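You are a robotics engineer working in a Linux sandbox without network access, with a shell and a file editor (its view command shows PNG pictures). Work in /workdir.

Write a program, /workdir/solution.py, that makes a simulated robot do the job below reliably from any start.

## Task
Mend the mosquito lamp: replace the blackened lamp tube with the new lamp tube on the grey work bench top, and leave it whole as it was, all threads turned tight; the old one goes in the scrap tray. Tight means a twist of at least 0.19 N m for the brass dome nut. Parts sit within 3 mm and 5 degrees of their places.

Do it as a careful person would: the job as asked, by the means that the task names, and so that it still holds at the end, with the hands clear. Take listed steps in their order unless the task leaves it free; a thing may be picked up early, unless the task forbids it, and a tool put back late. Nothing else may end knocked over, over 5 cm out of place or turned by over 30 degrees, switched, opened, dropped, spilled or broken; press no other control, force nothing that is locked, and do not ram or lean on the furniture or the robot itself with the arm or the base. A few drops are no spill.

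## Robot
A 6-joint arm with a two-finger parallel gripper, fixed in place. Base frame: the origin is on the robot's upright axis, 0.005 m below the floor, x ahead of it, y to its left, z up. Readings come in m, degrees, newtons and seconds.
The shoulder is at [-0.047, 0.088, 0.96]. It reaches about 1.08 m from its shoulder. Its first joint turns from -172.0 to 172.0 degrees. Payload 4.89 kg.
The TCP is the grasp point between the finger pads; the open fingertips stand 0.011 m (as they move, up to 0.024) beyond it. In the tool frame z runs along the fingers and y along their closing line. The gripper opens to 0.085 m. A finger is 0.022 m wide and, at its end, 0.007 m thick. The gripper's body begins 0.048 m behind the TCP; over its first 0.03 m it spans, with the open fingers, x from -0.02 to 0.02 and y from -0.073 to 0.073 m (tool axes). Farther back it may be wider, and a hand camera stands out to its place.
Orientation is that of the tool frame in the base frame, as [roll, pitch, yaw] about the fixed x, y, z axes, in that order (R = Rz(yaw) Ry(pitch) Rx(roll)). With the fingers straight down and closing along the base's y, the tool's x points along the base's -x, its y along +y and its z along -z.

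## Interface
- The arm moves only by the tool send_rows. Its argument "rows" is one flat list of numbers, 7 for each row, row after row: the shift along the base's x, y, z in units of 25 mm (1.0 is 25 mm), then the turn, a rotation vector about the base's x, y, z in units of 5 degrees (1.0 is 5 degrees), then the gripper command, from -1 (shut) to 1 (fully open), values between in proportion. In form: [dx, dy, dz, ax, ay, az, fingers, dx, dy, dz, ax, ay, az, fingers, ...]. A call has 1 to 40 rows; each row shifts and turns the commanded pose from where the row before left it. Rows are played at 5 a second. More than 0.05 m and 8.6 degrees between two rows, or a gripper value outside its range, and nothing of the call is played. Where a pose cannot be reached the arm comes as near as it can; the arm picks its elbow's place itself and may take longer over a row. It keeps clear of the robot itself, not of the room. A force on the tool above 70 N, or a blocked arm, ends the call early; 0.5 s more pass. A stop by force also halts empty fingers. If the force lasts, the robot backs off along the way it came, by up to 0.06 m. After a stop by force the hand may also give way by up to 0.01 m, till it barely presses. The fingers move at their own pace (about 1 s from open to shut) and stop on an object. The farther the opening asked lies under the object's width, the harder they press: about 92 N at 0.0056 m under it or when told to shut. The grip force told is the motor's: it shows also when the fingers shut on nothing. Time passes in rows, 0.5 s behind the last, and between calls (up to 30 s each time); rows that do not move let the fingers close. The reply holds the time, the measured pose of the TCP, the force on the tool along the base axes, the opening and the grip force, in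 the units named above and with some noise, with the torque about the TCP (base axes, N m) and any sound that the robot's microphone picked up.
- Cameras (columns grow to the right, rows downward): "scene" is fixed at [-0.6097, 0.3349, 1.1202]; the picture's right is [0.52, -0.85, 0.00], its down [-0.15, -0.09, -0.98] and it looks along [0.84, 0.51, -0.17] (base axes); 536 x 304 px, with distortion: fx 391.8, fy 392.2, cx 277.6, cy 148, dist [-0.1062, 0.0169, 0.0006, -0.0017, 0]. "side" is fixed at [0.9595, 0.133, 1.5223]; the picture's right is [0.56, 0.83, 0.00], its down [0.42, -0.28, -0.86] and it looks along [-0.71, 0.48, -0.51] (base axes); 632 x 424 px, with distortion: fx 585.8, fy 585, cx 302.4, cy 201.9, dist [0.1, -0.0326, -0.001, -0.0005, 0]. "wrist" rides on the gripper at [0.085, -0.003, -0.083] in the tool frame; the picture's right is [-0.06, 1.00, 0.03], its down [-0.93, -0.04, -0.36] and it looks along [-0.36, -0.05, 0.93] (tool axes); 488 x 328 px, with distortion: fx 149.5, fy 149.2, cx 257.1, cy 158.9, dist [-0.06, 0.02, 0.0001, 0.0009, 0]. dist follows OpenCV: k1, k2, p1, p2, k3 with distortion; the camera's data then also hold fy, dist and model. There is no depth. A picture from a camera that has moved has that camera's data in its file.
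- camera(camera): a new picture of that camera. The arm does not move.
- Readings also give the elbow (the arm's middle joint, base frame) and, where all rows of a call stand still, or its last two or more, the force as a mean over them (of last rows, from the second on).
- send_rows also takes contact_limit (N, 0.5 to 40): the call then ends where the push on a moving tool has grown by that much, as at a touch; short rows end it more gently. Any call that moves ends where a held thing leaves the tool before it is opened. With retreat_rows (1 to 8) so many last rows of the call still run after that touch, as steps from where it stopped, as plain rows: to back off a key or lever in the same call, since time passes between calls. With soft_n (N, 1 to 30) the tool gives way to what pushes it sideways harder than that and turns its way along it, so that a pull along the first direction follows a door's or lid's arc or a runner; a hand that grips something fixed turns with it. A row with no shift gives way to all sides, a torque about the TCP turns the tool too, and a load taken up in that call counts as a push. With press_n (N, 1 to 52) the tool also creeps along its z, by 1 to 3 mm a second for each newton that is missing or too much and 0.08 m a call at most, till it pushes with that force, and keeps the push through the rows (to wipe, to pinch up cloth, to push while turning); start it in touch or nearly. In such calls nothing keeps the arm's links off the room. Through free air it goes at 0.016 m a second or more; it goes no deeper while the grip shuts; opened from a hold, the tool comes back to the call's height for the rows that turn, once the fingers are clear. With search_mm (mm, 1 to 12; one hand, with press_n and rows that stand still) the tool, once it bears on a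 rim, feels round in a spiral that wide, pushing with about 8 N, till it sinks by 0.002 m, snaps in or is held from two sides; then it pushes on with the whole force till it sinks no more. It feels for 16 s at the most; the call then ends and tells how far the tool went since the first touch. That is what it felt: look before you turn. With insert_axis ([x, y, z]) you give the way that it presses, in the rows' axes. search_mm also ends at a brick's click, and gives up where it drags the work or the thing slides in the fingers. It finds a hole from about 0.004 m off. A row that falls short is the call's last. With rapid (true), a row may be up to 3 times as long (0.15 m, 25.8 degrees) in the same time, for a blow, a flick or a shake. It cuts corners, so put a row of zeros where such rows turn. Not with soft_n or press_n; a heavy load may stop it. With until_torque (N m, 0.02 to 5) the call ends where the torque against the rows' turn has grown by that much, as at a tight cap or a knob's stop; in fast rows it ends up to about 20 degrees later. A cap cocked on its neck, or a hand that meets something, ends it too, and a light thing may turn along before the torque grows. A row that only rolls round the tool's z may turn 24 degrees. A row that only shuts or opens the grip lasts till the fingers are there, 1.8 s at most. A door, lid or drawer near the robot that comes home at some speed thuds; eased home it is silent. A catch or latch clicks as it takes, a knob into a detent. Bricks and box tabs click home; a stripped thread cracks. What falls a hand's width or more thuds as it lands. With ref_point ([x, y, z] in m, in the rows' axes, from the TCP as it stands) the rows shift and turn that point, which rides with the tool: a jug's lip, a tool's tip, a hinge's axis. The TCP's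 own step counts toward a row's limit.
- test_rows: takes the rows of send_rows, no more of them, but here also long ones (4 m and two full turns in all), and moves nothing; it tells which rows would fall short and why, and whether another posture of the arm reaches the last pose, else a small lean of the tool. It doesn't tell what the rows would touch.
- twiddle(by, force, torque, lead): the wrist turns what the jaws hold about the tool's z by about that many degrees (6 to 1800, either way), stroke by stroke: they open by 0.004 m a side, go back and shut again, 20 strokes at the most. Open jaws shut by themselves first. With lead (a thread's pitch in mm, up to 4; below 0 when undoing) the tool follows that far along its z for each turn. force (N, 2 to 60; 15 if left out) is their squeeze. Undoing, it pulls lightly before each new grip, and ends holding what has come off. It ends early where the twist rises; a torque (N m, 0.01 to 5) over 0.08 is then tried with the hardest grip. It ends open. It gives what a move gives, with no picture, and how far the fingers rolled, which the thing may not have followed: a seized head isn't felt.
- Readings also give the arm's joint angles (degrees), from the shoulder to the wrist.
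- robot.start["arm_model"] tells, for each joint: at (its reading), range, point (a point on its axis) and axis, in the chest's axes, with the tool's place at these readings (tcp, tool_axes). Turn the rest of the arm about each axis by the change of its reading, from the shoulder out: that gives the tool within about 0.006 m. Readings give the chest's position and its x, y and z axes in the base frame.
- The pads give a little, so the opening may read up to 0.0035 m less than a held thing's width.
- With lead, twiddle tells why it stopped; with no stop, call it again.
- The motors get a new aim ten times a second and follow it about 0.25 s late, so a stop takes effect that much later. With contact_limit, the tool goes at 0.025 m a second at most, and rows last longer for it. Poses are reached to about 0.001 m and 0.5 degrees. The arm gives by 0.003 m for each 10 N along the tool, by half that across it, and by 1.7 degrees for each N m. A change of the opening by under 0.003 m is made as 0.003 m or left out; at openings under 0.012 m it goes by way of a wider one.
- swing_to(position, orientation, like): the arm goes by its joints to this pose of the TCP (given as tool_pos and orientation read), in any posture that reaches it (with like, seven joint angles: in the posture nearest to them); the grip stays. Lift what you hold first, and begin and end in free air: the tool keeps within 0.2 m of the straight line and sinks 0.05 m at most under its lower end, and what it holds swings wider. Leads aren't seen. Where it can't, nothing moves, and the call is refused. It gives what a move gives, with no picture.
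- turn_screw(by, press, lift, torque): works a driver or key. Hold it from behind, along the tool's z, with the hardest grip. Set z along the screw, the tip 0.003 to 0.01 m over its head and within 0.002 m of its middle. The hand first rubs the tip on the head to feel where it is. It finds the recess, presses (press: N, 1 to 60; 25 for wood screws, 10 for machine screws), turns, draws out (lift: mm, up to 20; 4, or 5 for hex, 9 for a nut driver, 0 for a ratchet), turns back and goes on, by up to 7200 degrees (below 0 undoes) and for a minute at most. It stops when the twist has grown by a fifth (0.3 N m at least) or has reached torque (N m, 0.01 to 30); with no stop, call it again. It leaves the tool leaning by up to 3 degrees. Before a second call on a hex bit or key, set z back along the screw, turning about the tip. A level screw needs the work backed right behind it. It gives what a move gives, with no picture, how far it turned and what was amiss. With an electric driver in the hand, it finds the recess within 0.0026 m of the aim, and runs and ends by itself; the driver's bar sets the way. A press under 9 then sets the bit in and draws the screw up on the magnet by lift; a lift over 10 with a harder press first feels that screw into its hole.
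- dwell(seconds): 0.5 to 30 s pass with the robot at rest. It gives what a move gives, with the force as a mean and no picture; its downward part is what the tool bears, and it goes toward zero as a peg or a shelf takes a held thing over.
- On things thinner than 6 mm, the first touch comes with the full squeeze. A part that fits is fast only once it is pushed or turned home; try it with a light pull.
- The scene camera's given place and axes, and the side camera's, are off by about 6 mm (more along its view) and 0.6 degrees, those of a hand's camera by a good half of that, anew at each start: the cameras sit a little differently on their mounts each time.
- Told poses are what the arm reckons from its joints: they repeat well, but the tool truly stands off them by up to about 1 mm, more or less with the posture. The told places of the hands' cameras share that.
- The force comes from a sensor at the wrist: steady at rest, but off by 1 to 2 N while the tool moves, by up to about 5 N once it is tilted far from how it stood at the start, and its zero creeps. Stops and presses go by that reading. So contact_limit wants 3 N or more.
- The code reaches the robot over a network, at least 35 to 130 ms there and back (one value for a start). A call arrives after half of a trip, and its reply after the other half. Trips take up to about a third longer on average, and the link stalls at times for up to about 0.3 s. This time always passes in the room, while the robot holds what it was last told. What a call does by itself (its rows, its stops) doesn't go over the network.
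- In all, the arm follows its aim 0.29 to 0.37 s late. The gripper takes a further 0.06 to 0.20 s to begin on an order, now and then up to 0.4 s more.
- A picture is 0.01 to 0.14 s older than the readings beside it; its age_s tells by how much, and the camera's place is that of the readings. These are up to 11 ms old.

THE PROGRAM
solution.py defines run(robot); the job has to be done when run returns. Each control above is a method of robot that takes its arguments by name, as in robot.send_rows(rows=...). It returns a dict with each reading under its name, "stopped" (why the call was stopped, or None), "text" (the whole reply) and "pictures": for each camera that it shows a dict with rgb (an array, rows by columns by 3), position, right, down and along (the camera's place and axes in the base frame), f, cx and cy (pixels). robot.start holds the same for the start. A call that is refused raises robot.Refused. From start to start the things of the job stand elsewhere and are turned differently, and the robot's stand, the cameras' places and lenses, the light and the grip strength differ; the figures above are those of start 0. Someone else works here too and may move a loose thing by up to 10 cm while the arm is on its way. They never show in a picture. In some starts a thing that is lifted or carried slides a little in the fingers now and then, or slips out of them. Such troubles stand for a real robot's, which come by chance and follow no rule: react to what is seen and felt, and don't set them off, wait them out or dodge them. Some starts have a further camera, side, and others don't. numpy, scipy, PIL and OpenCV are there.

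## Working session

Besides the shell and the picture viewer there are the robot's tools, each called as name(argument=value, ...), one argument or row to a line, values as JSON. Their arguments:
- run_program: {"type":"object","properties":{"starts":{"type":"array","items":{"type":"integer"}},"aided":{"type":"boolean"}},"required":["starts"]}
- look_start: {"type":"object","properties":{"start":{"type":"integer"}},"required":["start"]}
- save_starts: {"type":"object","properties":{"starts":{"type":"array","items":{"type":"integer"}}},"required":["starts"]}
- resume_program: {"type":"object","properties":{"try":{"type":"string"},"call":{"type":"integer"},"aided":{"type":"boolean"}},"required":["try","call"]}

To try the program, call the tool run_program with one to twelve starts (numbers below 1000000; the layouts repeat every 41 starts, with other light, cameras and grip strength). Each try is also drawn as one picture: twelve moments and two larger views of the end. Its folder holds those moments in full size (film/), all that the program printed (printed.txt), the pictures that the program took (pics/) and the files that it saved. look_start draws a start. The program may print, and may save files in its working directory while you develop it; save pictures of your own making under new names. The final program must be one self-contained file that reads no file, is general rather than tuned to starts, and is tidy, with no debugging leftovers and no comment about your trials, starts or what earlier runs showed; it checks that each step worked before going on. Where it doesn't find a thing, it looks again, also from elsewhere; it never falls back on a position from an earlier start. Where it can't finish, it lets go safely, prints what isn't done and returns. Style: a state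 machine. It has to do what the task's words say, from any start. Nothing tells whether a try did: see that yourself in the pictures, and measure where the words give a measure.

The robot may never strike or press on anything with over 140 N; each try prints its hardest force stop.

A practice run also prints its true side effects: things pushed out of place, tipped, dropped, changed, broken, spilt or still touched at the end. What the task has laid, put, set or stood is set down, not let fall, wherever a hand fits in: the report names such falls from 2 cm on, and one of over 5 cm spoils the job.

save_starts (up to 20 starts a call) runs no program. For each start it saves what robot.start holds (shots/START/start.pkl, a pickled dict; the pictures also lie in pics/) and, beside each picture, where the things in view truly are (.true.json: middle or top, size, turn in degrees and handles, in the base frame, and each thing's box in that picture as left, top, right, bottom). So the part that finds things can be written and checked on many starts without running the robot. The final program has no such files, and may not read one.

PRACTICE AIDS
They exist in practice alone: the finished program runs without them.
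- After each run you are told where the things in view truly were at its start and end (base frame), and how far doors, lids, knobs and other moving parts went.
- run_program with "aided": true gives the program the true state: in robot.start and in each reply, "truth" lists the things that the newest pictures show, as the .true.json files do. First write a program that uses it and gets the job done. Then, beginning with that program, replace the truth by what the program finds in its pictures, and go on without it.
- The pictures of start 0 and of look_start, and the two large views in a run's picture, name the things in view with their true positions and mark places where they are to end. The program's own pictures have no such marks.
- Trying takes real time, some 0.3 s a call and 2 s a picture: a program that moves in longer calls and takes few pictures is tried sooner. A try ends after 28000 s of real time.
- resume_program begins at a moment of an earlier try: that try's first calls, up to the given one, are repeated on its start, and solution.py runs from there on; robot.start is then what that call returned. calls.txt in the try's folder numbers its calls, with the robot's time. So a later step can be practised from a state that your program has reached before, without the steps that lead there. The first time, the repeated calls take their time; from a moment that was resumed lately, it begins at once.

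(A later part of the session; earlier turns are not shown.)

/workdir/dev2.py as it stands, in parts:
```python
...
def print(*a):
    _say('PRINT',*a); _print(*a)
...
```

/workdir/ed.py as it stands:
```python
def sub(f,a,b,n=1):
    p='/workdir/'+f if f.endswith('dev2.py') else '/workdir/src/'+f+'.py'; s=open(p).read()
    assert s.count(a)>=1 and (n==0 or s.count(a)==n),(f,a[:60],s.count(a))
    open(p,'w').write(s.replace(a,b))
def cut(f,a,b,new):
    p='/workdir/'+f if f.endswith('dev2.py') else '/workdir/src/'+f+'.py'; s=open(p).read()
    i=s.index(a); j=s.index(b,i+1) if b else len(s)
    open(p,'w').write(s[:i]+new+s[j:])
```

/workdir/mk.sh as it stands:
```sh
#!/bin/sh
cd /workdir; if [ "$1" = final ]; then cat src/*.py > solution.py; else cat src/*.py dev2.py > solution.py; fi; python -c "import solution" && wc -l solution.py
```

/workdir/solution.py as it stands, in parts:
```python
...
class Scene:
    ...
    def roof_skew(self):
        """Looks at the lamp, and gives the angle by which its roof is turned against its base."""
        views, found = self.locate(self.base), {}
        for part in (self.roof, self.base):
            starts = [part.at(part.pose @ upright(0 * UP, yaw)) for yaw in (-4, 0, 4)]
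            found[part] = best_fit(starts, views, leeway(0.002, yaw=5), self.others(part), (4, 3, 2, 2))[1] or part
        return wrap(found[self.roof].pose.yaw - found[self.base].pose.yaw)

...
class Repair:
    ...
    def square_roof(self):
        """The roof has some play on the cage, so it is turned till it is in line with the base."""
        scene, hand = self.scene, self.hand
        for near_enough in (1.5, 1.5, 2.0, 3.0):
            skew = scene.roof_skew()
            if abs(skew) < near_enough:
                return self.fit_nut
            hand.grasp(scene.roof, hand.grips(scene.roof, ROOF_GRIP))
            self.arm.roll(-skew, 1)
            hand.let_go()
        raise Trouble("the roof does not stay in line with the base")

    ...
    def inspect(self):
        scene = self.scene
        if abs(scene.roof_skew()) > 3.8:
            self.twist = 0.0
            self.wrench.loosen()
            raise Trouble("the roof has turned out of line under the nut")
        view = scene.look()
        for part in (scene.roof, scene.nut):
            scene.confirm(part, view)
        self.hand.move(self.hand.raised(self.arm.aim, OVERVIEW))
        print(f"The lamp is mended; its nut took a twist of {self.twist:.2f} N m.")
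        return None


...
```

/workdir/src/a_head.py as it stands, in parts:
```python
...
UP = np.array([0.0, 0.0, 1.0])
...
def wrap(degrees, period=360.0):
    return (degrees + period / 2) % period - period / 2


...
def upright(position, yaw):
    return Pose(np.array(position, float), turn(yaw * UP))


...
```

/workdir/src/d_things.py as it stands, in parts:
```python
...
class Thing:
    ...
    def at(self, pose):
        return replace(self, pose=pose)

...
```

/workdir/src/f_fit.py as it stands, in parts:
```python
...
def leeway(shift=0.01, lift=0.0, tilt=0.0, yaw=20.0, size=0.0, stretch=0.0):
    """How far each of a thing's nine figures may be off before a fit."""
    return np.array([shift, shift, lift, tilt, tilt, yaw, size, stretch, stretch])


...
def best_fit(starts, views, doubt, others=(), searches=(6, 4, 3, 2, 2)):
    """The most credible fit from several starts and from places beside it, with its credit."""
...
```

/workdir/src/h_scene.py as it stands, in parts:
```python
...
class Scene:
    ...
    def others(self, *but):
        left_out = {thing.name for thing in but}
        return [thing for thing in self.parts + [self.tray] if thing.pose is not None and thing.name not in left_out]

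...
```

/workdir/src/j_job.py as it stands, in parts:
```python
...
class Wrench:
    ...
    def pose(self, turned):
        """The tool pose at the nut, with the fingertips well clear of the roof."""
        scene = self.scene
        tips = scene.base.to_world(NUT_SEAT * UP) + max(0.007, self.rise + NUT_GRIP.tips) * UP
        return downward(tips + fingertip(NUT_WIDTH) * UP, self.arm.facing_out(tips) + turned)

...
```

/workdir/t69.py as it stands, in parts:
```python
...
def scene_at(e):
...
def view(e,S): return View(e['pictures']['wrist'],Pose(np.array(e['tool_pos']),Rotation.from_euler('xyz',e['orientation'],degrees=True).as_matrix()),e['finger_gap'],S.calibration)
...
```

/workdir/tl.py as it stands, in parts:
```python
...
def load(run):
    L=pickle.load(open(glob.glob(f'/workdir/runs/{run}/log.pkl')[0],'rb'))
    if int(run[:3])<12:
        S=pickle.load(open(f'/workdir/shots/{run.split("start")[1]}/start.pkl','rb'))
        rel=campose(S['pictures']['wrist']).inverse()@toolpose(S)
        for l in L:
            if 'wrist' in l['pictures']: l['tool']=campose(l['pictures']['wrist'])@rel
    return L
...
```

run_program(
  starts=[400,37,15,7,354,349],
  aided=true,
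)

```text
start 400: the program ran to its end; ended at 1302 s after 625 calls; force stops 0; side effects: none; picture: runs/060_start400/film.png
truly, at the start (base frame, m): mosquito lamp base middle [0.005, 0.825, 0.825], turned 41.0 degrees; lamp tube middle [-0.076, 0.618, 0.794], turned 74.0 degrees; lamp tube middle [-0.011, 0.811, 0.813], turned 41.0 degrees; lamp cage middle [0.005, 0.825, 0.82], turned 41.0 degrees; lamp roof middle [0.005, 0.825, 0.879], turned 41.0 degrees; brass dome nut middle [0.005, 0.825, 0.901], turned -158.0 degrees; blackened lamp tube middle [0.022, 0.84, 0.813], turned 41.0 degrees; scrap tray top [0.05, 0.63, 0.751], turned 100.0 degrees; scrap tray middle [0.05, 0.63, 0.761], turned 100.0 degrees; tennis ball middle [-0.262, 0.607, 0.784], turned -24.0 degrees; brown lost property dish middle [-0.262, 0.607, 0.759], turned -24.0 degrees
truly, at the end (base frame, m): mosquito lamp base middle [0.005, 0.827, 0.825], turned 40.0 degrees; lamp tube middle [0.022, 0.842, 0.813], turned -140.0 degrees; lamp tube middle [-0.012, 0.813, 0.813], turned 40.0 degrees; lamp cage middle [0.005, 0.827, 0.82], turned 39.0 degrees; lamp roof middle [0.005, 0.827, 0.879], turned 41.0 degrees; brass dome nut middle [0.005, 0.827, 0.901], turned 79.0 degrees; blackened lamp tube middle [0.049, 0.635, 0.758], turned -81.0 degrees; scrap tray top [0.05, 0.627, 0.751], turned 100.0 degrees; lamp leaflet middle [-0.022, 1.052, 0.883], turned -5.0 degrees; scrap tray middle [0.05, 0.627, 0.761], turned 100.0 degrees
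inspect: the roof has turned out of line under the nut
The lamp is mended; its nut took a twist of 0.33 N m.

start 37: the program ran to its end; ended at 1389 s after 645 calls; force stops 0; side effects: none; picture: runs/060_start37/film.png
truly, at the start (base frame, m): mosquito lamp base middle [0.288, 0.865, 0.829], turned -40.0 degrees; lamp tube middle [0.19, 0.755, 0.797], turned 161.0 degrees; lamp tube middle [0.271, 0.88, 0.817], turned -40.0 degrees; lamp cage middle [0.288, 0.865, 0.823], turned -40.0 degrees; lamp roof middle [0.288, 0.865, 0.884], turned -40.0 degrees; brass dome nut middle [0.288, 0.865, 0.905], turned -40.0 degrees; blackened lamp tube middle [0.305, 0.851, 0.817], turned -40.0 degrees; scrap tray top [0.472, 0.617, 0.754], turned -122.0 degrees
truly, at the end (base frame, m): mosquito lamp base middle [0.288, 0.866, 0.829], turned -40.0 degrees; lamp tube middle [0.305, 0.851, 0.817], turned -41.0 degrees; lamp tube middle [0.27, 0.88, 0.817], turned -40.0 degrees; lamp cage middle [0.288, 0.865, 0.823], turned -39.0 degrees; lamp roof middle [0.288, 0.865, 0.884], turned -40.0 degrees; brass dome nut middle [0.288, 0.866, 0.905], turned -92.0 degrees; blackened lamp tube middle [0.476, 0.62, 0.761], turned 58.0 degrees; scrap tray top [0.472, 0.616, 0.754], turned -123.0 degrees; pink pump middle [0.145, 1.004, 0.814], turned -34.0 degrees; yellow pump head middle [0.143, 0.912, 0.761], turned -3.0 degrees; yellow pump middle [0.099, 1.035, 0.814], turned -34.0 degrees; lamp leaflet middle [0.545, 0.894, 0.882], turned -33.0 degrees; tennis ball middle [0.075, 0.79, 0.786], turned -25.0 degrees; brown lost property dish middle [0.075, 0.79, 0.762], turned -25.0 degrees; teal pump head middle [0.08, 0.931, 0.761], turned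 7.0 degrees; teal pump middle [0.053, 1.066, 0.814], turned -34.0 degrees
fit_nut: the dome nut is not where it was
inspect: the roof has turned out of line under the nut
The lamp is mended; its nut took a twist of 0.31 N m.

start 15: the program ran to its end; ended at 1359 s after 656 calls; force stops 0; side effects: none; picture: runs/060_start15/film.png
truly, at the start (base frame, m): mosquito lamp base middle [0.014, 0.886, 0.823], turned 2.0 degrees; lamp tube middle [-0.004, 0.779, 0.792], turned 136.0 degrees; lamp tube middle [-0.007, 0.886, 0.811], turned 2.0 degrees; lamp cage middle [0.014, 0.886, 0.818], turned 2.0 degrees; lamp roof middle [0.014, 0.886, 0.877], turned 2.0 degrees; brass dome nut middle [0.014, 0.886, 0.898], turned -128.0 degrees; blackened lamp tube middle [0.036, 0.887, 0.811], turned 2.0 degrees; scrap tray top [0.18, 0.883, 0.749], turned 15.0 degrees; tennis ball middle [-0.327, 0.688, 0.783], turned 7.0 degrees; brown lost property dish middle [-0.327, 0.688, 0.759], turned 7.0 degrees; thumb nut middle [-0.446, 0.7, 0.756], turned 15.0 degrees
truly, at the end (base frame, m): mosquito lamp base middle [0.018, 0.887, 0.823], turned -1.0 degrees; lamp tube middle [0.04, 0.887, 0.811], turned 179.0 degrees; lamp tube middle [-0.004, 0.887, 0.811], turned -1.0 degrees; lamp cage middle [0.018, 0.887, 0.818], turned -2.0 degrees; lamp roof middle [0.018, 0.887, 0.876], turned -1.0 degrees; brass dome nut middle [0.018, 0.887, 0.898], turned 56.0 degrees; blackened lamp tube middle [0.178, 0.884, 0.756], turned 8.0 degrees; scrap tray top [0.184, 0.886, 0.749], turned 16.0 degrees; lamp leaflet middle [-0.039, 1.097, 0.883], turned 3.0 degrees; scrap tray middle [0.184, 0.886, 0.759], turned 16.0 degrees
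inspect: the roof has turned out of line under the nut
The lamp is mended; its nut took a twist of 0.28 N m.

start 7: the program ran to its end; ended at 1140 s after 506 calls; force stops 0; side effects: none; picture: runs/060_start7/film.png
truly, at the start (base frame, m): mosquito lamp base middle [0.205, 0.613, 0.826], turned 12.0 degrees; lamp tube middle [0.058, 0.835, 0.794], turned -34.0 degrees; lamp tube middle [0.183, 0.608, 0.814], turned 12.0 degrees; lamp cage middle [0.205, 0.613, 0.821], turned 12.0 degrees; lamp roof middle [0.205, 0.613, 0.882], turned 12.0 degrees; brass dome nut middle [0.205, 0.613, 0.904], turned 148.0 degrees; blackened lamp tube middle [0.227, 0.617, 0.814], turned 12.0 degrees; scrap tray top [0.257, 0.788, 0.75], turned 139.0 degrees; tennis ball middle [-0.08, 0.705, 0.783], turned -7.0 degrees; brown lost property dish middle [-0.08, 0.705, 0.758], turned -7.0 degrees; thumb nut middle [-0.276, 0.697, 0.757], turned -20.0 degrees; pink pump middle [-0.164, 0.9, 0.81], turned -8.0 degrees; teal pump head middle [-0.262, 0.786, 0.757], turned -27.0 degrees; thumb nut middle [-0.324, 0.726, 0.757], turned 16.0 degrees; yellow pump middle [-0.218, 0.908, 0.81], turned -8.0 degrees; yellow pump head middle [-0.206, 0.835, 0.757], turned 44.0 degrees
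truly, at the end (base frame, m): mosquito lamp base middle [0.205, 0.613, 0.826], turned 12.0 degrees; lamp tube middle [0.227, 0.618, 0.814], turned 12.0 degrees; lamp tube middle [0.183, 0.608, 0.814], turned 12.0 degrees; lamp cage middle [0.205, 0.613, 0.821], turned 13.0 degrees; lamp roof middle [0.205, 0.613, 0.882], turned 17.0 degrees; brass dome nut middle [0.205, 0.613, 0.904], turned -64.0 degrees; blackened lamp tube middle [0.254, 0.792, 0.758], turned -41.0 degrees; scrap tray top [0.257, 0.788, 0.75], turned 139.0 degrees; scrap tray middle [0.257, 0.788, 0.761], turned 139.0 degrees; tennis ball middle [-0.08, 0.705, 0.783], turned -7.0 degrees; brown lost property dish middle [-0.08, 0.705, 0.758], turned -7.0 degrees
The lamp is mended; its nut took a twist of 0.31 N m.

start 354: the program ran to its end; ended at 1378 s after 641 calls; force stops 0; side effects: none; picture: runs/060_start354/film.png
truly, at the start (base frame, m): mosquito lamp base middle [0.615, 0.68, 0.82], turned -67.0 degrees; lamp tube middle [0.482, 0.891, 0.788], turned 64.0 degrees; lamp tube middle [0.606, 0.7, 0.807], turned -67.0 degrees; lamp cage middle [0.615, 0.68, 0.814], turned -67.0 degrees; lamp roof middle [0.615, 0.68, 0.875], turned -67.0 degrees; brass dome nut middle [0.615, 0.68, 0.898], turned -134.0 degrees; blackened lamp tube middle [0.624, 0.659, 0.807], turned -67.0 degrees; scrap tray top [0.77, 0.601, 0.743], turned -34.0 degrees
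truly, at the end (base frame, m): mosquito lamp base middle [0.616, 0.68, 0.82], turned -66.0 degrees; lamp tube middle [0.626, 0.66, 0.807], turned 114.0 degrees; lamp tube middle [0.607, 0.7, 0.807], turned -66.0 degrees; lamp cage middle [0.617, 0.68, 0.814], turned -67.0 degrees; lamp roof middle [0.616, 0.679, 0.875], turned -66.0 degrees; brass dome nut middle [0.616, 0.68, 0.897], turned -12.0 degrees; blackened lamp tube middle [0.773, 0.597, 0.75], turned 144.0 degrees; scrap tray top [0.778, 0.596, 0.743], turned -34.0 degrees; lamp leaflet middle [0.773, 0.876, 0.88], turned -29.0 degrees; scrap tray middle [0.778, 0.596, 0.753], turned -34.0 degrees; tennis ball middle [0.317, 0.793, 0.777], turned 9.0 degrees
inspect: the roof has turned out of line under the nut
The lamp is mended; its nut took a twist of 0.30 N m.

start 349: the program ran to its end; ended at 1370 s after 643 calls; force stops 0; side effects: none; picture: runs/060_start349/film.png
truly, at the start (base frame, m): mosquito lamp base middle [0.178, 0.822, 0.811], turned -31.0 degrees; lamp tube middle [0.292, 0.705, 0.78], turned -109.0 degrees; lamp tube middle [0.16, 0.833, 0.799], turned -31.0 degrees; lamp cage middle [0.178, 0.822, 0.806], turned -31.0 degrees; lamp roof middle [0.178, 0.822, 0.864], turned -31.0 degrees; brass dome nut middle [0.178, 0.822, 0.886], turned -48.0 degrees; blackened lamp tube middle [0.197, 0.81, 0.799], turned -31.0 degrees; scrap tray top [0.379, 0.804, 0.738], turned 8.0 degrees
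truly, at the end (base frame, m): mosquito lamp base middle [0.181, 0.824, 0.811], turned -35.0 degrees; lamp tube middle [0.198, 0.812, 0.799], turned -35.0 degrees; lamp tube middle [0.163, 0.836, 0.799], turned -35.0 degrees; lamp cage middle [0.18, 0.824, 0.806], turned -37.0 degrees; lamp roof middle [0.181, 0.824, 0.864], turned -35.0 degrees; brass dome nut middle [0.181, 0.824, 0.885], turned -107.0 degrees; blackened lamp tube middle [0.373, 0.801, 0.745], turned 9.0 degrees; scrap tray top [0.383, 0.804, 0.738], turned 8.0 degrees; lamp leaflet middle [0.18, 1.099, 0.873], turned 4.0 degrees; scrap tray middle [0.383, 0.804, 0.749], turned 8.0 degrees; tennis ball middle [-0.102, 0.768, 0.771], turned 12.0 degrees; brown lost property dish middle [-0.102, 0.768, 0.747], turned 12.0 degrees; pink pump middle [-0.168, 0.915, 0.797], turned -6.0 degrees
inspect: the roof has turned out of line under the nut
The lamp is mended; its nut took a twist of 0.26 N m.
```

```bash
cd /workdir && for s in 7 400 37 15 354 349; do echo == $s $(grep " skew" runs/060_start$s/dev.txt | awk '{print $4"/"$5}'); done; cat > t70.py <<'E'
from t69 import *
out=[]
for d in sorted(sum((glob.glob('runs/%s_*'%r) for r in sys.argv[1:]),[])):
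    L=pickle.load(open(d+'/log.pkl','rb'))
    idx=[i for i,e in enumerate(L) if e['tag']=='inspect'][:2]
    S=scene_at(L[idx[1]]); V=[view(L[i],S) for i in idx]; T={t['name']:t for t in L[idx[1]]['truth'] if 'centre' in t}
    row=[]
    for rep in range(2):
      for th,n in ((S.roof,'lamp roof'),(S.base,'mosquito lamp base')):
        sc,f=best_fit([th.at(th.pose@upright(0*UP,k)) for k in (-4,0,4)],V,leeway(shift=0.002,yaw=5),S.others(th),searches=(4,3,2,2))
        row+=[wrap(f.pose.yaw-T[n]['yaw'],180),sc]; th.pose=f.pose
    print(d[5:],np.round(row,2))
E
python t70.py 059 060
```

```text
== 7 -4.9/-4.0 -0.1/1.0 3.5/5.0
== 400 4.0/5.0 -0.3/0.0 -4.9/-4.0 -5.2/-4.0 0.0/1.0 0.4/1.0
== 37 -3.4/-4.0 -0.3/0.0 4.6/5.0 4.7/5.0 0.5/0.0 0.4/0.0
== 15 4.4/4.0 0.4/0.0 -4.7/-4.0 -4.6/-5.0 0.2/0.0 0.2/0.0
== 354 4.7/5.0 0.3/1.0 -4.3/-4.0 -4.4/-4.0 -0.0/0.0 -0.4/0.0
== 349 4.7/5.0 -0.6/-1.0 -5.0/-5.0 -4.8/-4.0 -0.5/0.0 -0.4/0.0Traceback (most recent call last):
  File "/workdir/t70.py", line 12, in <module>
    print(d[5:],np.round(row,2))
    ~~~~~^^^^^^^^^^^^^^^^^^^^^^^
  File "/workdir/solution.py", line 1977, in print
    _say('PRINT',*a); _print(*a)
    ~~~~^^^^^^^^^^^^
  File "/workdir/solution.py", line 1901, in _say
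    _G['txt'].append('%6.1f #%d '%(_G['job'].arm.reading['t'],_G['job'].arm.robot.n)+' '.join(str(x) for x in a))
                                   ^^^^^^^^^^^^^
AttributeError: 'NoneType' object has no attribute 'arm'
```

```bash
cd /workdir && python - <<'E'
from ed import *
sub('j_job','(1.5, 1.5, 2.0, 3.0)','(1.5, 1.5, 2.0, 2.5)')
sub('j_job','scene.roof_skew()) > 3.8','scene.roof_skew()) > 3')
E
rm -rf src_bak_060; cp -r src src_bak_060; ./mk.sh final && md5sum solution.py && grep -c "DEV\|_say\|pickle" solution.py; sed -n '/def square_roof/,$p' solution.py
```

```text
1893 solution.py
2d6a273f05be12ee0df2be42df329b92  solution.py
0
    def square_roof(self):
        """The roof has some play on the cage, so it is turned till it is in line with the base."""
        scene, hand = self.scene, self.hand
        for near_enough in (1.5, 1.5, 2.0, 2.5):
            skew = scene.roof_skew()
            if abs(skew) < near_enough:
                return self.fit_nut
            hand.grasp(scene.roof, hand.grips(scene.roof, ROOF_GRIP))
            self.arm.roll(-skew, 1)
            hand.let_go()
        raise Trouble("the roof does not stay in line with the base")

    def fit_nut(self):
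        self.refit(self.scene.nut, (NUT_GRIP,), NUT_SEATING, NUT_GRIP.yaws)
        return self.run_nut_down

    def run_nut_down(self):
        """A nut that binds on its way down, or never takes, is taken off again and put on anew."""
        if self.scene.nut not in self.scene.mounted:
            return self.fit_nut
        home = self.wrench.run_down()
        self.hand.let_go()
        if not home:
            self.wrench.undo()
            raise Trouble("the nut does not run down its thread")
        return self.tighten_nut

    def tighten_nut(self):
        """The pads hold best on the nut's flats, so each try goes on from where the last one ended."""
        scene, press = self.scene, 16.0
        for tries in range(6):
            yaw = scene.base.pose.yaw
            self.twist = self.wrench.tighten(-tries * LAST_ARC, press)
            scene.locate(scene.base)
            if self.twist >= TIGHT_ENOUGH:
                return self.inspect
            if abs(wrap(scene.base.pose.yaw - yaw)) > 3:
                press = min(press + 12, 40)
        raise Trouble("the nut does not get tight")

    def inspect(self):
        scene = self.scene
        if abs(scene.roof_skew()) > 3:
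            self.twist = 0.0
            self.wrench.loosen()
            raise Trouble("the roof has turned out of line under the nut")
        view = scene.look()
        for part in (scene.roof, scene.nut):
            scene.confirm(part, view)
        self.hand.move(self.hand.raised(self.arm.aim, OVERVIEW))
        print(f"The lamp is mended; its nut took a twist of {self.twist:.2f} N m.")
        return None


def run(robot):
    Repair(robot).run()
```

run_program(
  starts=[412,413,414,415,416,417,418,419,420,421,422,423],
)

```text
start 412: the program ran to its end; ended at 1007 s after 460 calls; force stops 0; side effects: none; picture: runs/061_start412/film.png
truly, at the start (base frame, m): mosquito lamp base middle [0.129, 0.628, 0.819], turned -8.0 degrees; lamp tube middle [0.188, 0.722, 0.788], turned -169.0 degrees; lamp tube middle [0.107, 0.631, 0.807], turned -8.0 degrees; lamp cage middle [0.129, 0.628, 0.814], turned -8.0 degrees; lamp roof middle [0.129, 0.628, 0.874], turned -8.0 degrees; brass dome nut middle [0.129, 0.628, 0.896], turned -8.0 degrees; blackened lamp tube middle [0.151, 0.625, 0.807], turned -8.0 degrees; scrap tray top [0.28, 0.775, 0.744], turned -21.0 degrees
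truly, at the end (base frame, m): mosquito lamp base middle [0.129, 0.628, 0.819], turned -8.0 degrees; lamp tube middle [0.151, 0.625, 0.807], turned -8.0 degrees; lamp tube middle [0.107, 0.631, 0.807], turned -8.0 degrees; lamp cage middle [0.128, 0.627, 0.814], turned -8.0 degrees; lamp roof middle [0.129, 0.628, 0.874], turned -7.0 degrees; brass dome nut middle [0.129, 0.628, 0.896], turned -12.0 degrees; blackened lamp tube middle [0.29, 0.773, 0.751], turned 159.0 degrees; scrap tray top [0.279, 0.776, 0.744], turned -21.0 degrees; scrap tray middle [0.279, 0.776, 0.753], turned -21.0 degrees
The lamp is mended; its nut took a twist of 0.51 N m.

start 413: the program ran to its end; ended at 982 s after 454 calls; force stops 0; side effects: none; picture: runs/061_start413/film.png
truly, at the start (base frame, m): mosquito lamp base middle [0.476, 0.749, 0.819], turned -74.0 degrees; lamp tube middle [0.279, 0.852, 0.787], turned 78.0 degrees; lamp tube middle [0.469, 0.771, 0.806], turned -74.0 degrees; lamp cage middle [0.476, 0.749, 0.813], turned -74.0 degrees; lamp roof middle [0.476, 0.749, 0.875], turned -74.0 degrees; brass dome nut middle [0.476, 0.749, 0.899], turned 86.0 degrees; blackened lamp tube middle [0.482, 0.727, 0.806], turned -74.0 degrees; scrap tray top [0.626, 0.629, 0.742], turned -37.0 degrees
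truly, at the end (base frame, m): mosquito lamp base middle [0.477, 0.75, 0.819], turned -77.0 degrees; lamp tube middle [0.482, 0.728, 0.806], turned 103.0 degrees; lamp tube middle [0.472, 0.772, 0.806], turned -77.0 degrees; lamp cage middle [0.477, 0.75, 0.813], turned -77.0 degrees; lamp roof middle [0.477, 0.75, 0.875], turned -77.0 degrees; brass dome nut middle [0.477, 0.75, 0.897], turned -79.0 degrees; blackened lamp tube middle [0.631, 0.623, 0.749], turned -37.0 degrees; scrap tray top [0.626, 0.629, 0.742], turned -37.0 degrees; lamp leaflet middle [0.609, 0.987, 0.861], turned -44.0 degrees; scrap tray middle [0.626, 0.629, 0.752], turned -37.0 degrees; tennis ball middle [0.16, 0.762, 0.775], turned 28.0 degrees
The lamp is mended; its nut took a twist of 0.32 N m.

start 414: the program ran to its end; ended at 1180 s after 562 calls; force stops 0; side effects: none; picture: runs/061_start414/film.png
truly, at the start (base frame, m): mosquito lamp base middle [0.284, 0.589, 0.815], turned -16.0 degrees; lamp tube middle [0.483, 0.686, 0.783], turned -137.0 degrees; lamp tube middle [0.262, 0.595, 0.802], turned -16.0 degrees; lamp cage middle [0.284, 0.589, 0.809], turned -16.0 degrees; lamp roof middle [0.284, 0.589, 0.871], turned -16.0 degrees; brass dome nut middle [0.284, 0.589, 0.893], turned -131.0 degrees; blackened lamp tube middle [0.306, 0.583, 0.802], turned -16.0 degrees; scrap tray top [0.317, 0.745, 0.738], turned -117.0 degrees; scrap tray middle [0.317, 0.745, 0.749], turned -117.0 degrees
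truly, at the end (base frame, m): mosquito lamp base middle [0.284, 0.589, 0.815], turned -16.0 degrees; lamp tube middle [0.306, 0.583, 0.802], turned -16.0 degrees; lamp tube middle [0.262, 0.595, 0.802], turned -16.0 degrees; lamp cage middle [0.284, 0.589, 0.809], turned -16.0 degrees; lamp roof middle [0.284, 0.589, 0.871], turned -14.0 degrees; brass dome nut middle [0.284, 0.589, 0.893], turned -64.0 degrees; blackened lamp tube middle [0.311, 0.739, 0.746], turned -125.0 degrees; scrap tray top [0.317, 0.745, 0.738], turned -117.0 degrees; scrap tray middle [0.317, 0.745, 0.749], turned -117.0 degrees; tennis ball middle [0.061, 0.768, 0.771], turned 22.0 degrees; brown lost property dish middle [0.061, 0.768, 0.747], turned 22.0 degrees; lamp leaflet middle [0.437, 0.937, 0.875], turned -34.0 degrees
The lamp is mended; its nut took a twist of 0.34 N m.

start 415: the program ran to its end; ended at 1018 s after 490 calls; force stops 0; side effects: none; picture: runs/061_start415/film.png
truly, at the start (base frame, m): mosquito lamp base middle [0.415, 0.675, 0.819], turned -19.0 degrees; lamp tube middle [0.323, 0.791, 0.787], turned -130.0 degrees; lamp tube middle [0.393, 0.682, 0.806], turned -19.0 degrees; lamp cage middle [0.415, 0.675, 0.813], turned -19.0 degrees; lamp roof middle [0.415, 0.675, 0.874], turned -19.0 degrees; brass dome nut middle [0.415, 0.675, 0.896], turned -19.0 degrees; blackened lamp tube middle [0.436, 0.668, 0.806], turned -19.0 degrees; scrap tray top [0.581, 0.564, 0.743], turned -51.0 degrees; scrap tray middle [0.581, 0.564, 0.754], turned -51.0 degrees
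truly, at the end (base frame, m): mosquito lamp base middle [0.415, 0.675, 0.819], turned -19.0 degrees; lamp tube middle [0.436, 0.668, 0.806], turned -19.0 degrees; lamp tube middle [0.394, 0.682, 0.806], turned -19.0 degrees; lamp cage middle [0.415, 0.676, 0.813], turned -19.0 degrees; lamp roof middle [0.415, 0.675, 0.874], turned -18.0 degrees; brass dome nut middle [0.415, 0.675, 0.896], turned 58.0 degrees; blackened lamp tube middle [0.585, 0.557, 0.75], turned 129.0 degrees; scrap tray top [0.581, 0.564, 0.743], turned -51.0 degrees; lamp leaflet middle [0.542, 0.896, 0.867], turned -51.0 degrees; scrap tray middle [0.581, 0.564, 0.754], turned -51.0 degrees; tennis ball middle [0.165, 0.769, 0.776], turned -14.0 degrees; brown lost property dish middle [0.165, 0.769, 0.751], turned -14.0 degrees; yellow pump head middle [0.178, 0.863, 0.749], turned -60.0 degrees; pink pump middle [0.183, 0.966, 0.798], turned -37.0 degrees
The lamp is mended; its nut took a twist of 0.29 N m.

start 416: the program ran to its end; ended at 992 s after 444 calls; force stops 0; side effects: none; picture: runs/061_start416/film.png
truly, at the start (base frame, m): mosquito lamp base middle [0.315, 0.667, 0.824], turned -28.0 degrees; lamp tube middle [0.196, 0.904, 0.792], turned -124.0 degrees; lamp tube middle [0.295, 0.678, 0.811], turned -28.0 degrees; lamp cage middle [0.315, 0.667, 0.818], turned -28.0 degrees; lamp roof middle [0.315, 0.667, 0.879], turned -28.0 degrees; brass dome nut middle [0.315, 0.667, 0.903], turned -50.0 degrees; blackened lamp tube middle [0.335, 0.657, 0.811], turned -28.0 degrees; scrap tray top [0.353, 0.841, 0.748], turned -10.0 degrees; tennis ball middle [-0.14, 0.74, 0.78], turned -20.0 degrees; brown lost property dish middle [-0.14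, 0.74, 0.756], turned -20.0 degrees; thumb nut middle [-0.353, 0.7, 0.754], turned 46.0 degrees; thumb nut middle [-0.323, 0.755, 0.754], turned -25.0 degrees
truly, at the end (base frame, m): mosquito lamp base middle [0.315, 0.667, 0.824], turned -28.0 degrees; lamp tube middle [0.335, 0.657, 0.811], turned -28.0 degrees; lamp tube middle [0.295, 0.678, 0.811], turned -28.0 degrees; lamp cage middle [0.315, 0.667, 0.818], turned -28.0 degrees; lamp roof middle [0.315, 0.667, 0.879], turned -28.0 degrees; brass dome nut middle [0.315, 0.667, 0.901], turned -2.0 degrees; blackened lamp tube middle [0.348, 0.841, 0.755], turned -9.0 degrees; scrap tray top [0.355, 0.841, 0.748], turned -10.0 degrees; scrap tray middle [0.355, 0.841, 0.758], turned -10.0 degrees
The lamp is mended; its nut took a twist of 0.43 N m.

start 417: the program ran to its end; ended at 1053 s after 490 calls; force stops 0; side effects: none; picture: runs/061_start417/film.png
truly, at the start (base frame, m): mosquito lamp base middle [0.205, 0.613, 0.826], turned 12.0 degrees; lamp tube middle [0.058, 0.835, 0.794], turned -34.0 degrees; lamp tube middle [0.183, 0.608, 0.814], turned 12.0 degrees; lamp cage middle [0.205, 0.613, 0.821], turned 12.0 degrees; lamp roof middle [0.205, 0.613, 0.882], turned 12.0 degrees; brass dome nut middle [0.205, 0.613, 0.904], turned 148.0 degrees; blackened lamp tube middle [0.227, 0.617, 0.814], turned 12.0 degrees; scrap tray top [0.257, 0.788, 0.75], turned 139.0 degrees; tennis ball middle [-0.08, 0.705, 0.783], turned -7.0 degrees; brown lost property dish middle [-0.08, 0.705, 0.758], turned -7.0 degrees; thumb nut middle [-0.276, 0.697, 0.757], turned -20.0 degrees
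truly, at the end (base frame, m): mosquito lamp base middle [0.205, 0.613, 0.826], turned 12.0 degrees; lamp tube middle [0.227, 0.617, 0.814], turned 12.0 degrees; lamp tube middle [0.183, 0.608, 0.814], turned 12.0 degrees; lamp cage middle [0.204, 0.612, 0.821], turned 12.0 degrees; lamp roof middle [0.205, 0.613, 0.882], turned 13.0 degrees; brass dome nut middle [0.205, 0.613, 0.904], turned -65.0 degrees; blackened lamp tube middle [0.253, 0.793, 0.758], turned -40.0 degrees; scrap tray top [0.258, 0.788, 0.75], turned 139.0 degrees; scrap tray middle [0.258, 0.788, 0.761], turned 139.0 degrees; tennis ball middle [-0.08, 0.705, 0.783], turned -7.0 degrees; brown lost property dish middle [-0.08, 0.705, 0.758], turned -7.0 degrees
The lamp is mended; its nut took a twist of 0.33 N m.

start 418: the program ran to its end; ended at 1034 s after 472 calls; force stops 0; side effects: none; picture: runs/061_start418/film.png
truly, at the start (base frame, m): mosquito lamp base middle [0.368, 0.547, 0.816], turned -74.0 degrees; lamp tube middle [0.265, 0.691, 0.784], turned -174.0 degrees; lamp tube middle [0.362, 0.569, 0.803], turned -74.0 degrees; lamp cage middle [0.368, 0.547, 0.81], turned -74.0 degrees; lamp roof middle [0.368, 0.547, 0.871], turned -74.0 degrees; brass dome nut middle [0.368, 0.547, 0.893], turned -74.0 degrees; blackened lamp tube middle [0.374, 0.526, 0.803], turned -74.0 degrees; scrap tray top [0.485, 0.436, 0.74], turned -113.0 degrees; scrap tray middle [0.485, 0.436, 0.75], turned -113.0 degrees; tennis ball middle [0.192, 0.639, 0.773], turned -62.0 degrees; lamp leaflet middle [0.553, 0.725, 0.862], turned -26.0 degrees; brown lost property dish middle [0.192, 0.639, 0.748], turned -62.0 degrees
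truly, at the end (base frame, m): mosquito lamp base middle [0.369, 0.547, 0.816], turned -74.0 degrees; lamp tube middle [0.375, 0.525, 0.803], turned -74.0 degrees; lamp tube middle [0.363, 0.568, 0.803], turned -74.0 degrees; lamp cage middle [0.369, 0.547, 0.81], turned -75.0 degrees; lamp roof middle [0.369, 0.547, 0.871], turned -74.0 degrees; brass dome nut middle [0.369, 0.547, 0.893], turned -151.0 degrees; blackened lamp tube middle [0.489, 0.442, 0.747], turned 68.0 degrees; scrap tray top [0.485, 0.436, 0.74], turned -113.0 degrees; tennis ball middle [0.192, 0.639, 0.773], turned -62.0 degrees; lamp leaflet middle [0.553, 0.725, 0.862], turned -26.0 degrees; scrap tray middle [0.485, 0.436, 0.75], turned -113.0 degrees; brown lost property dish middle [0.192, 0.639, 0.748], turned -62.0 degrees; pink pump middle [0.234, 0.885, 0.797], turned -40.0 degrees; yellow pump head middle [0.189, 0.795, 0.747], turned -18.0 degrees
The lamp is mended; its nut took a twist of 0.32 N m.

start 419: the program ran to its end; ended at 925 s after 433 calls; force stops 0; side effects: none; picture: runs/061_start419/film.png
truly, at the start (base frame, m): mosquito lamp base middle [0.107, 0.641, 0.813], turned -16.0 degrees; lamp tube middle [-0.061, 0.845, 0.783], turned -162.0 degrees; lamp tube middle [0.087, 0.647, 0.802], turned -16.0 degrees; lamp cage middle [0.107, 0.641, 0.808], turned -16.0 degrees; lamp roof middle [0.107, 0.641, 0.866], turned -16.0 degrees; brass dome nut middle [0.107, 0.641, 0.887], turned -16.0 degrees; blackened lamp tube middle [0.128, 0.635, 0.802], turned -16.0 degrees; scrap tray top [0.103, 0.775, 0.741], turned -9.0 degrees
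truly, at the end (base frame, m): mosquito lamp base middle [0.107, 0.641, 0.813], turned -16.0 degrees; lamp tube middle [0.128, 0.635, 0.802], turned -19.0 degrees; lamp tube middle [0.087, 0.647, 0.802], turned -16.0 degrees; lamp cage middle [0.108, 0.641, 0.808], turned -16.0 degrees; lamp roof middle [0.107, 0.641, 0.866], turned -16.0 degrees; brass dome nut middle [0.107, 0.641, 0.887], turned -108.0 degrees; blackened lamp tube middle [0.11, 0.773, 0.747], turned 171.0 degrees; scrap tray top [0.103, 0.775, 0.741], turned -9.0 degrees; scrap tray middle [0.103, 0.775, 0.75], turned -9.0 degrees; tennis ball middle [-0.21, 0.62, 0.773], turned -16.0 degrees; lamp leaflet middle [0.111, 1.018, 0.872], turned 4.0 degrees
The lamp is mended; its nut took a twist of 0.31 N m.

start 420: the program ran to its end; ended at 969 s after 438 calls; force stops 0; side effects: none; picture: runs/061_start420/film.png
truly, at the start (base frame, m): mosquito lamp base middle [0.03, 0.697, 0.809], turned 22.0 degrees; lamp tube middle [-0.302, 0.759, 0.779], turned 106.0 degrees; lamp tube middle [0.01, 0.689, 0.797], turned 22.0 degrees; lamp cage middle [0.03, 0.697, 0.804], turned 22.0 degrees; lamp roof middle [0.03, 0.697, 0.861], turned 22.0 degrees; brass dome nut middle [0.03, 0.697, 0.882], turned -101.0 degrees; blackened lamp tube middle [0.05, 0.705, 0.797], turned 22.0 degrees; scrap tray top [0.176, 0.822, 0.737], turned -5.0 degrees; tennis ball middle [-0.216, 0.663, 0.77], turned -4.0 degrees; thumb nut middle [-0.446, 0.625, 0.744], turned 45.0 degrees; brown lost property dish middle [-0.216, 0.663, 0.746], turned -4.0 degrees; thumb nut middle [-0.468, 0.699, 0.744], turned 32.0 degrees
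truly, at the end (base frame, m): mosquito lamp base middle [0.03, 0.697, 0.809], turned 22.0 degrees; lamp tube middle [0.051, 0.704, 0.797], turned -158.0 degrees; lamp tube middle [0.01, 0.689, 0.797], turned 22.0 degrees; lamp cage middle [0.031, 0.697, 0.804], turned 22.0 degrees; lamp roof middle [0.03, 0.696, 0.861], turned 23.0 degrees; brass dome nut middle [0.03, 0.697, 0.882], turned -73.0 degrees; blackened lamp tube middle [0.183, 0.82, 0.744], turned 175.0 degrees; scrap tray top [0.174, 0.823, 0.737], turned -5.0 degrees; scrap tray middle [0.174, 0.823, 0.747], turned -5.0 degrees; tennis ball middle [-0.216, 0.663, 0.77], turned -4.0 degrees; brown lost property dish middle [-0.216, 0.663, 0.746], turned -4.0 degrees; lamp leaflet middle [0.024, 1.057, 0.874], turned 6.0 degrees
fit_nut: the dome nut is not where it was
The lamp is mended; its nut took a twist of 0.37 N m.

start 421: the program ran to its end; ended at 978 s after 455 calls; force stops 0; side effects: none; picture: runs/061_start421/film.png
truly, at the start (base frame, m): mosquito lamp base middle [0.507, 0.658, 0.818], turned -45.0 degrees; lamp tube middle [0.552, 0.532, 0.786], turned 33.0 degrees; lamp tube middle [0.491, 0.674, 0.806], turned -45.0 degrees; lamp cage middle [0.507, 0.658, 0.813], turned -45.0 degrees; lamp roof middle [0.507, 0.658, 0.874], turned -45.0 degrees; brass dome nut middle [0.507, 0.658, 0.896], turned -45.0 degrees; blackened lamp tube middle [0.523, 0.641, 0.806], turned -45.0 degrees; scrap tray top [0.677, 0.543, 0.741], turned -42.0 degrees
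truly, at the end (base frame, m): mosquito lamp base middle [0.507, 0.658, 0.818], turned -46.0 degrees; lamp tube middle [0.523, 0.641, 0.806], turned 135.0 degrees; lamp tube middle [0.491, 0.674, 0.806], turned -46.0 degrees; lamp cage middle [0.508, 0.658, 0.813], turned -46.0 degrees; lamp roof middle [0.507, 0.657, 0.874], turned -46.0 degrees; brass dome nut middle [0.507, 0.658, 0.896], turned -139.0 degrees; blackened lamp tube middle [0.681, 0.537, 0.749], turned -43.0 degrees; scrap tray top [0.677, 0.543, 0.741], turned -42.0 degrees; lamp leaflet middle [0.671, 0.826, 0.864], turned -26.0 degrees; scrap tray middle [0.677, 0.543, 0.751], turned -42.0 degrees; tennis ball middle [0.251, 0.707, 0.774], turned -72.0 degrees; brown lost property dish middle [0.251, 0.707, 0.75], turned -72.0 degrees; pink pump middle [0.284, 0.959, 0.8], turned -40.0 degrees
The lamp is mended; its nut took a twist of 0.30 N m.

start 422: the program ran to its end; ended at 1082 s after 494 calls; force stops 0; side effects: none; picture: runs/061_start422/film.png
truly, at the start (base frame, m): mosquito lamp base middle [0.28, 0.606, 0.819], turned -11.0 degrees; lamp tube middle [0.15, 0.606, 0.788], turned -39.0 degrees; lamp tube middle [0.259, 0.61, 0.807], turned -11.0 degrees; lamp cage middle [0.28, 0.606, 0.814], turned -11.0 degrees; lamp roof middle [0.28, 0.606, 0.873], turned -11.0 degrees; brass dome nut middle [0.28, 0.606, 0.896], turned -30.0 degrees; blackened lamp tube middle [0.302, 0.602, 0.807], turned -11.0 degrees; scrap tray top [0.346, 0.763, 0.745], turned 5.0 degrees
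truly, at the end (base frame, m): mosquito lamp base middle [0.282, 0.605, 0.819], turned -13.0 degrees; lamp tube middle [0.304, 0.601, 0.807], turned -13.0 degrees; lamp tube middle [0.26, 0.61, 0.807], turned -13.0 degrees; lamp cage middle [0.282, 0.605, 0.814], turned -13.0 degrees; lamp roof middle [0.282, 0.605, 0.873], turned -13.0 degrees; brass dome nut middle [0.282, 0.605, 0.895], turned -7.0 degrees; blackened lamp tube middle [0.339, 0.76, 0.752], turned -175.0 degrees; scrap tray top [0.346, 0.763, 0.745], turned 5.0 degrees; scrap tray middle [0.346, 0.763, 0.754], turned 5.0 degrees
The lamp is mended; its nut took a twist of 0.45 N m.

start 423: the program ran to its end; ended at 1001 s after 464 calls; force stops 0; side effects: none; picture: runs/061_start423/film.png
truly, at the start (base frame, m): mosquito lamp base middle [0.45, 0.499, 0.814], turned -50.0 degrees; lamp tube middle [0.332, 0.607, 0.781], turned -35.0 degrees; lamp tube middle [0.436, 0.516, 0.801], turned -50.0 degrees; lamp cage middle [0.45, 0.499, 0.808], turned -50.0 degrees; lamp roof middle [0.45, 0.499, 0.87], turned -50.0 degrees; brass dome nut middle [0.45, 0.499, 0.892], turned -50.0 degrees; blackened lamp tube middle [0.465, 0.481, 0.801], turned -50.0 degrees; scrap tray top [0.453, 0.687, 0.736], turned 122.0 degrees
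truly, at the end (base frame, m): mosquito lamp base middle [0.453, 0.5, 0.814], turned -47.0 degrees; lamp tube middle [0.468, 0.483, 0.801], turned 133.0 degrees; lamp tube middle [0.437, 0.517, 0.801], turned -47.0 degrees; lamp cage middle [0.454, 0.5, 0.808], turned -47.0 degrees; lamp roof middle [0.453, 0.5, 0.87], turned -47.0 degrees; brass dome nut middle [0.453, 0.5, 0.892], turned -10.0 degrees; blackened lamp tube middle [0.45, 0.69, 0.744], turned -57.0 degrees; scrap tray top [0.453, 0.687, 0.736], turned 122.0 degrees; scrap tray middle [0.453, 0.687, 0.747], turned 122.0 degrees
The lamp is mended; its nut took a twist of 0.30 N m.
```

```bash
cd /workdir && md5sum solution.py && wc -l solution.py && grep -nE "truth|open\(|imwrite|\.save\(|pickle" solution.py | head; python -c "import ast;ast.parse(open('solution.py').read());print('ok')"; sed -n 1,60p solution.py
```

```text
2d6a273f05be12ee0df2be42df329b92  solution.py
1893 solution.py
ok
"""Mend the mosquito lamp: take off nut, roof and cage, swap the blackened tube, build it up again."""
from collections import Counter
from dataclasses import dataclass, field, replace
from functools import lru_cache

import cv2
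import numpy as np
from scipy import ndimage
from scipy.spatial import ConvexHull
from scipy.spatial.transform import Rotation

UP = np.array([0.0, 0.0, 1.0])


class Trouble(Exception):
    """A step did not work."""


def heading(degrees):
    return np.array([np.cos(np.radians(degrees)), np.sin(np.radians(degrees)), 0.0])


def bearing(vector):
    return float(np.degrees(np.arctan2(vector[1], vector[0])))


def wrap(degrees, period=360.0):
    return (degrees + period / 2) % period - period / 2


def turn(vector):
    """Rotation matrix of a rotation vector in degrees."""
    return cv2.Rodrigues(np.radians(np.asarray(vector, float)))[0]


def turn_vector(matrix):
    return Rotation.from_matrix(matrix).as_rotvec(degrees=True)


def unit(vector):
    return vector / np.maximum(np.linalg.norm(vector, axis=-1, keepdims=True), 1e-12)


def flat(vector):
    return np.array([vector[0], vector[1], 0.0])


def span(vector):
    """Length of a vector's level part."""
    return float(np.hypot(vector[0], vector[1]))


@dataclass
class Pose:
    p: np.ndarray
    R: np.ndarray

    def __matmul__(self, other):
        return Pose(self.p + self.R @ other.p, self.R @ other.R)
```

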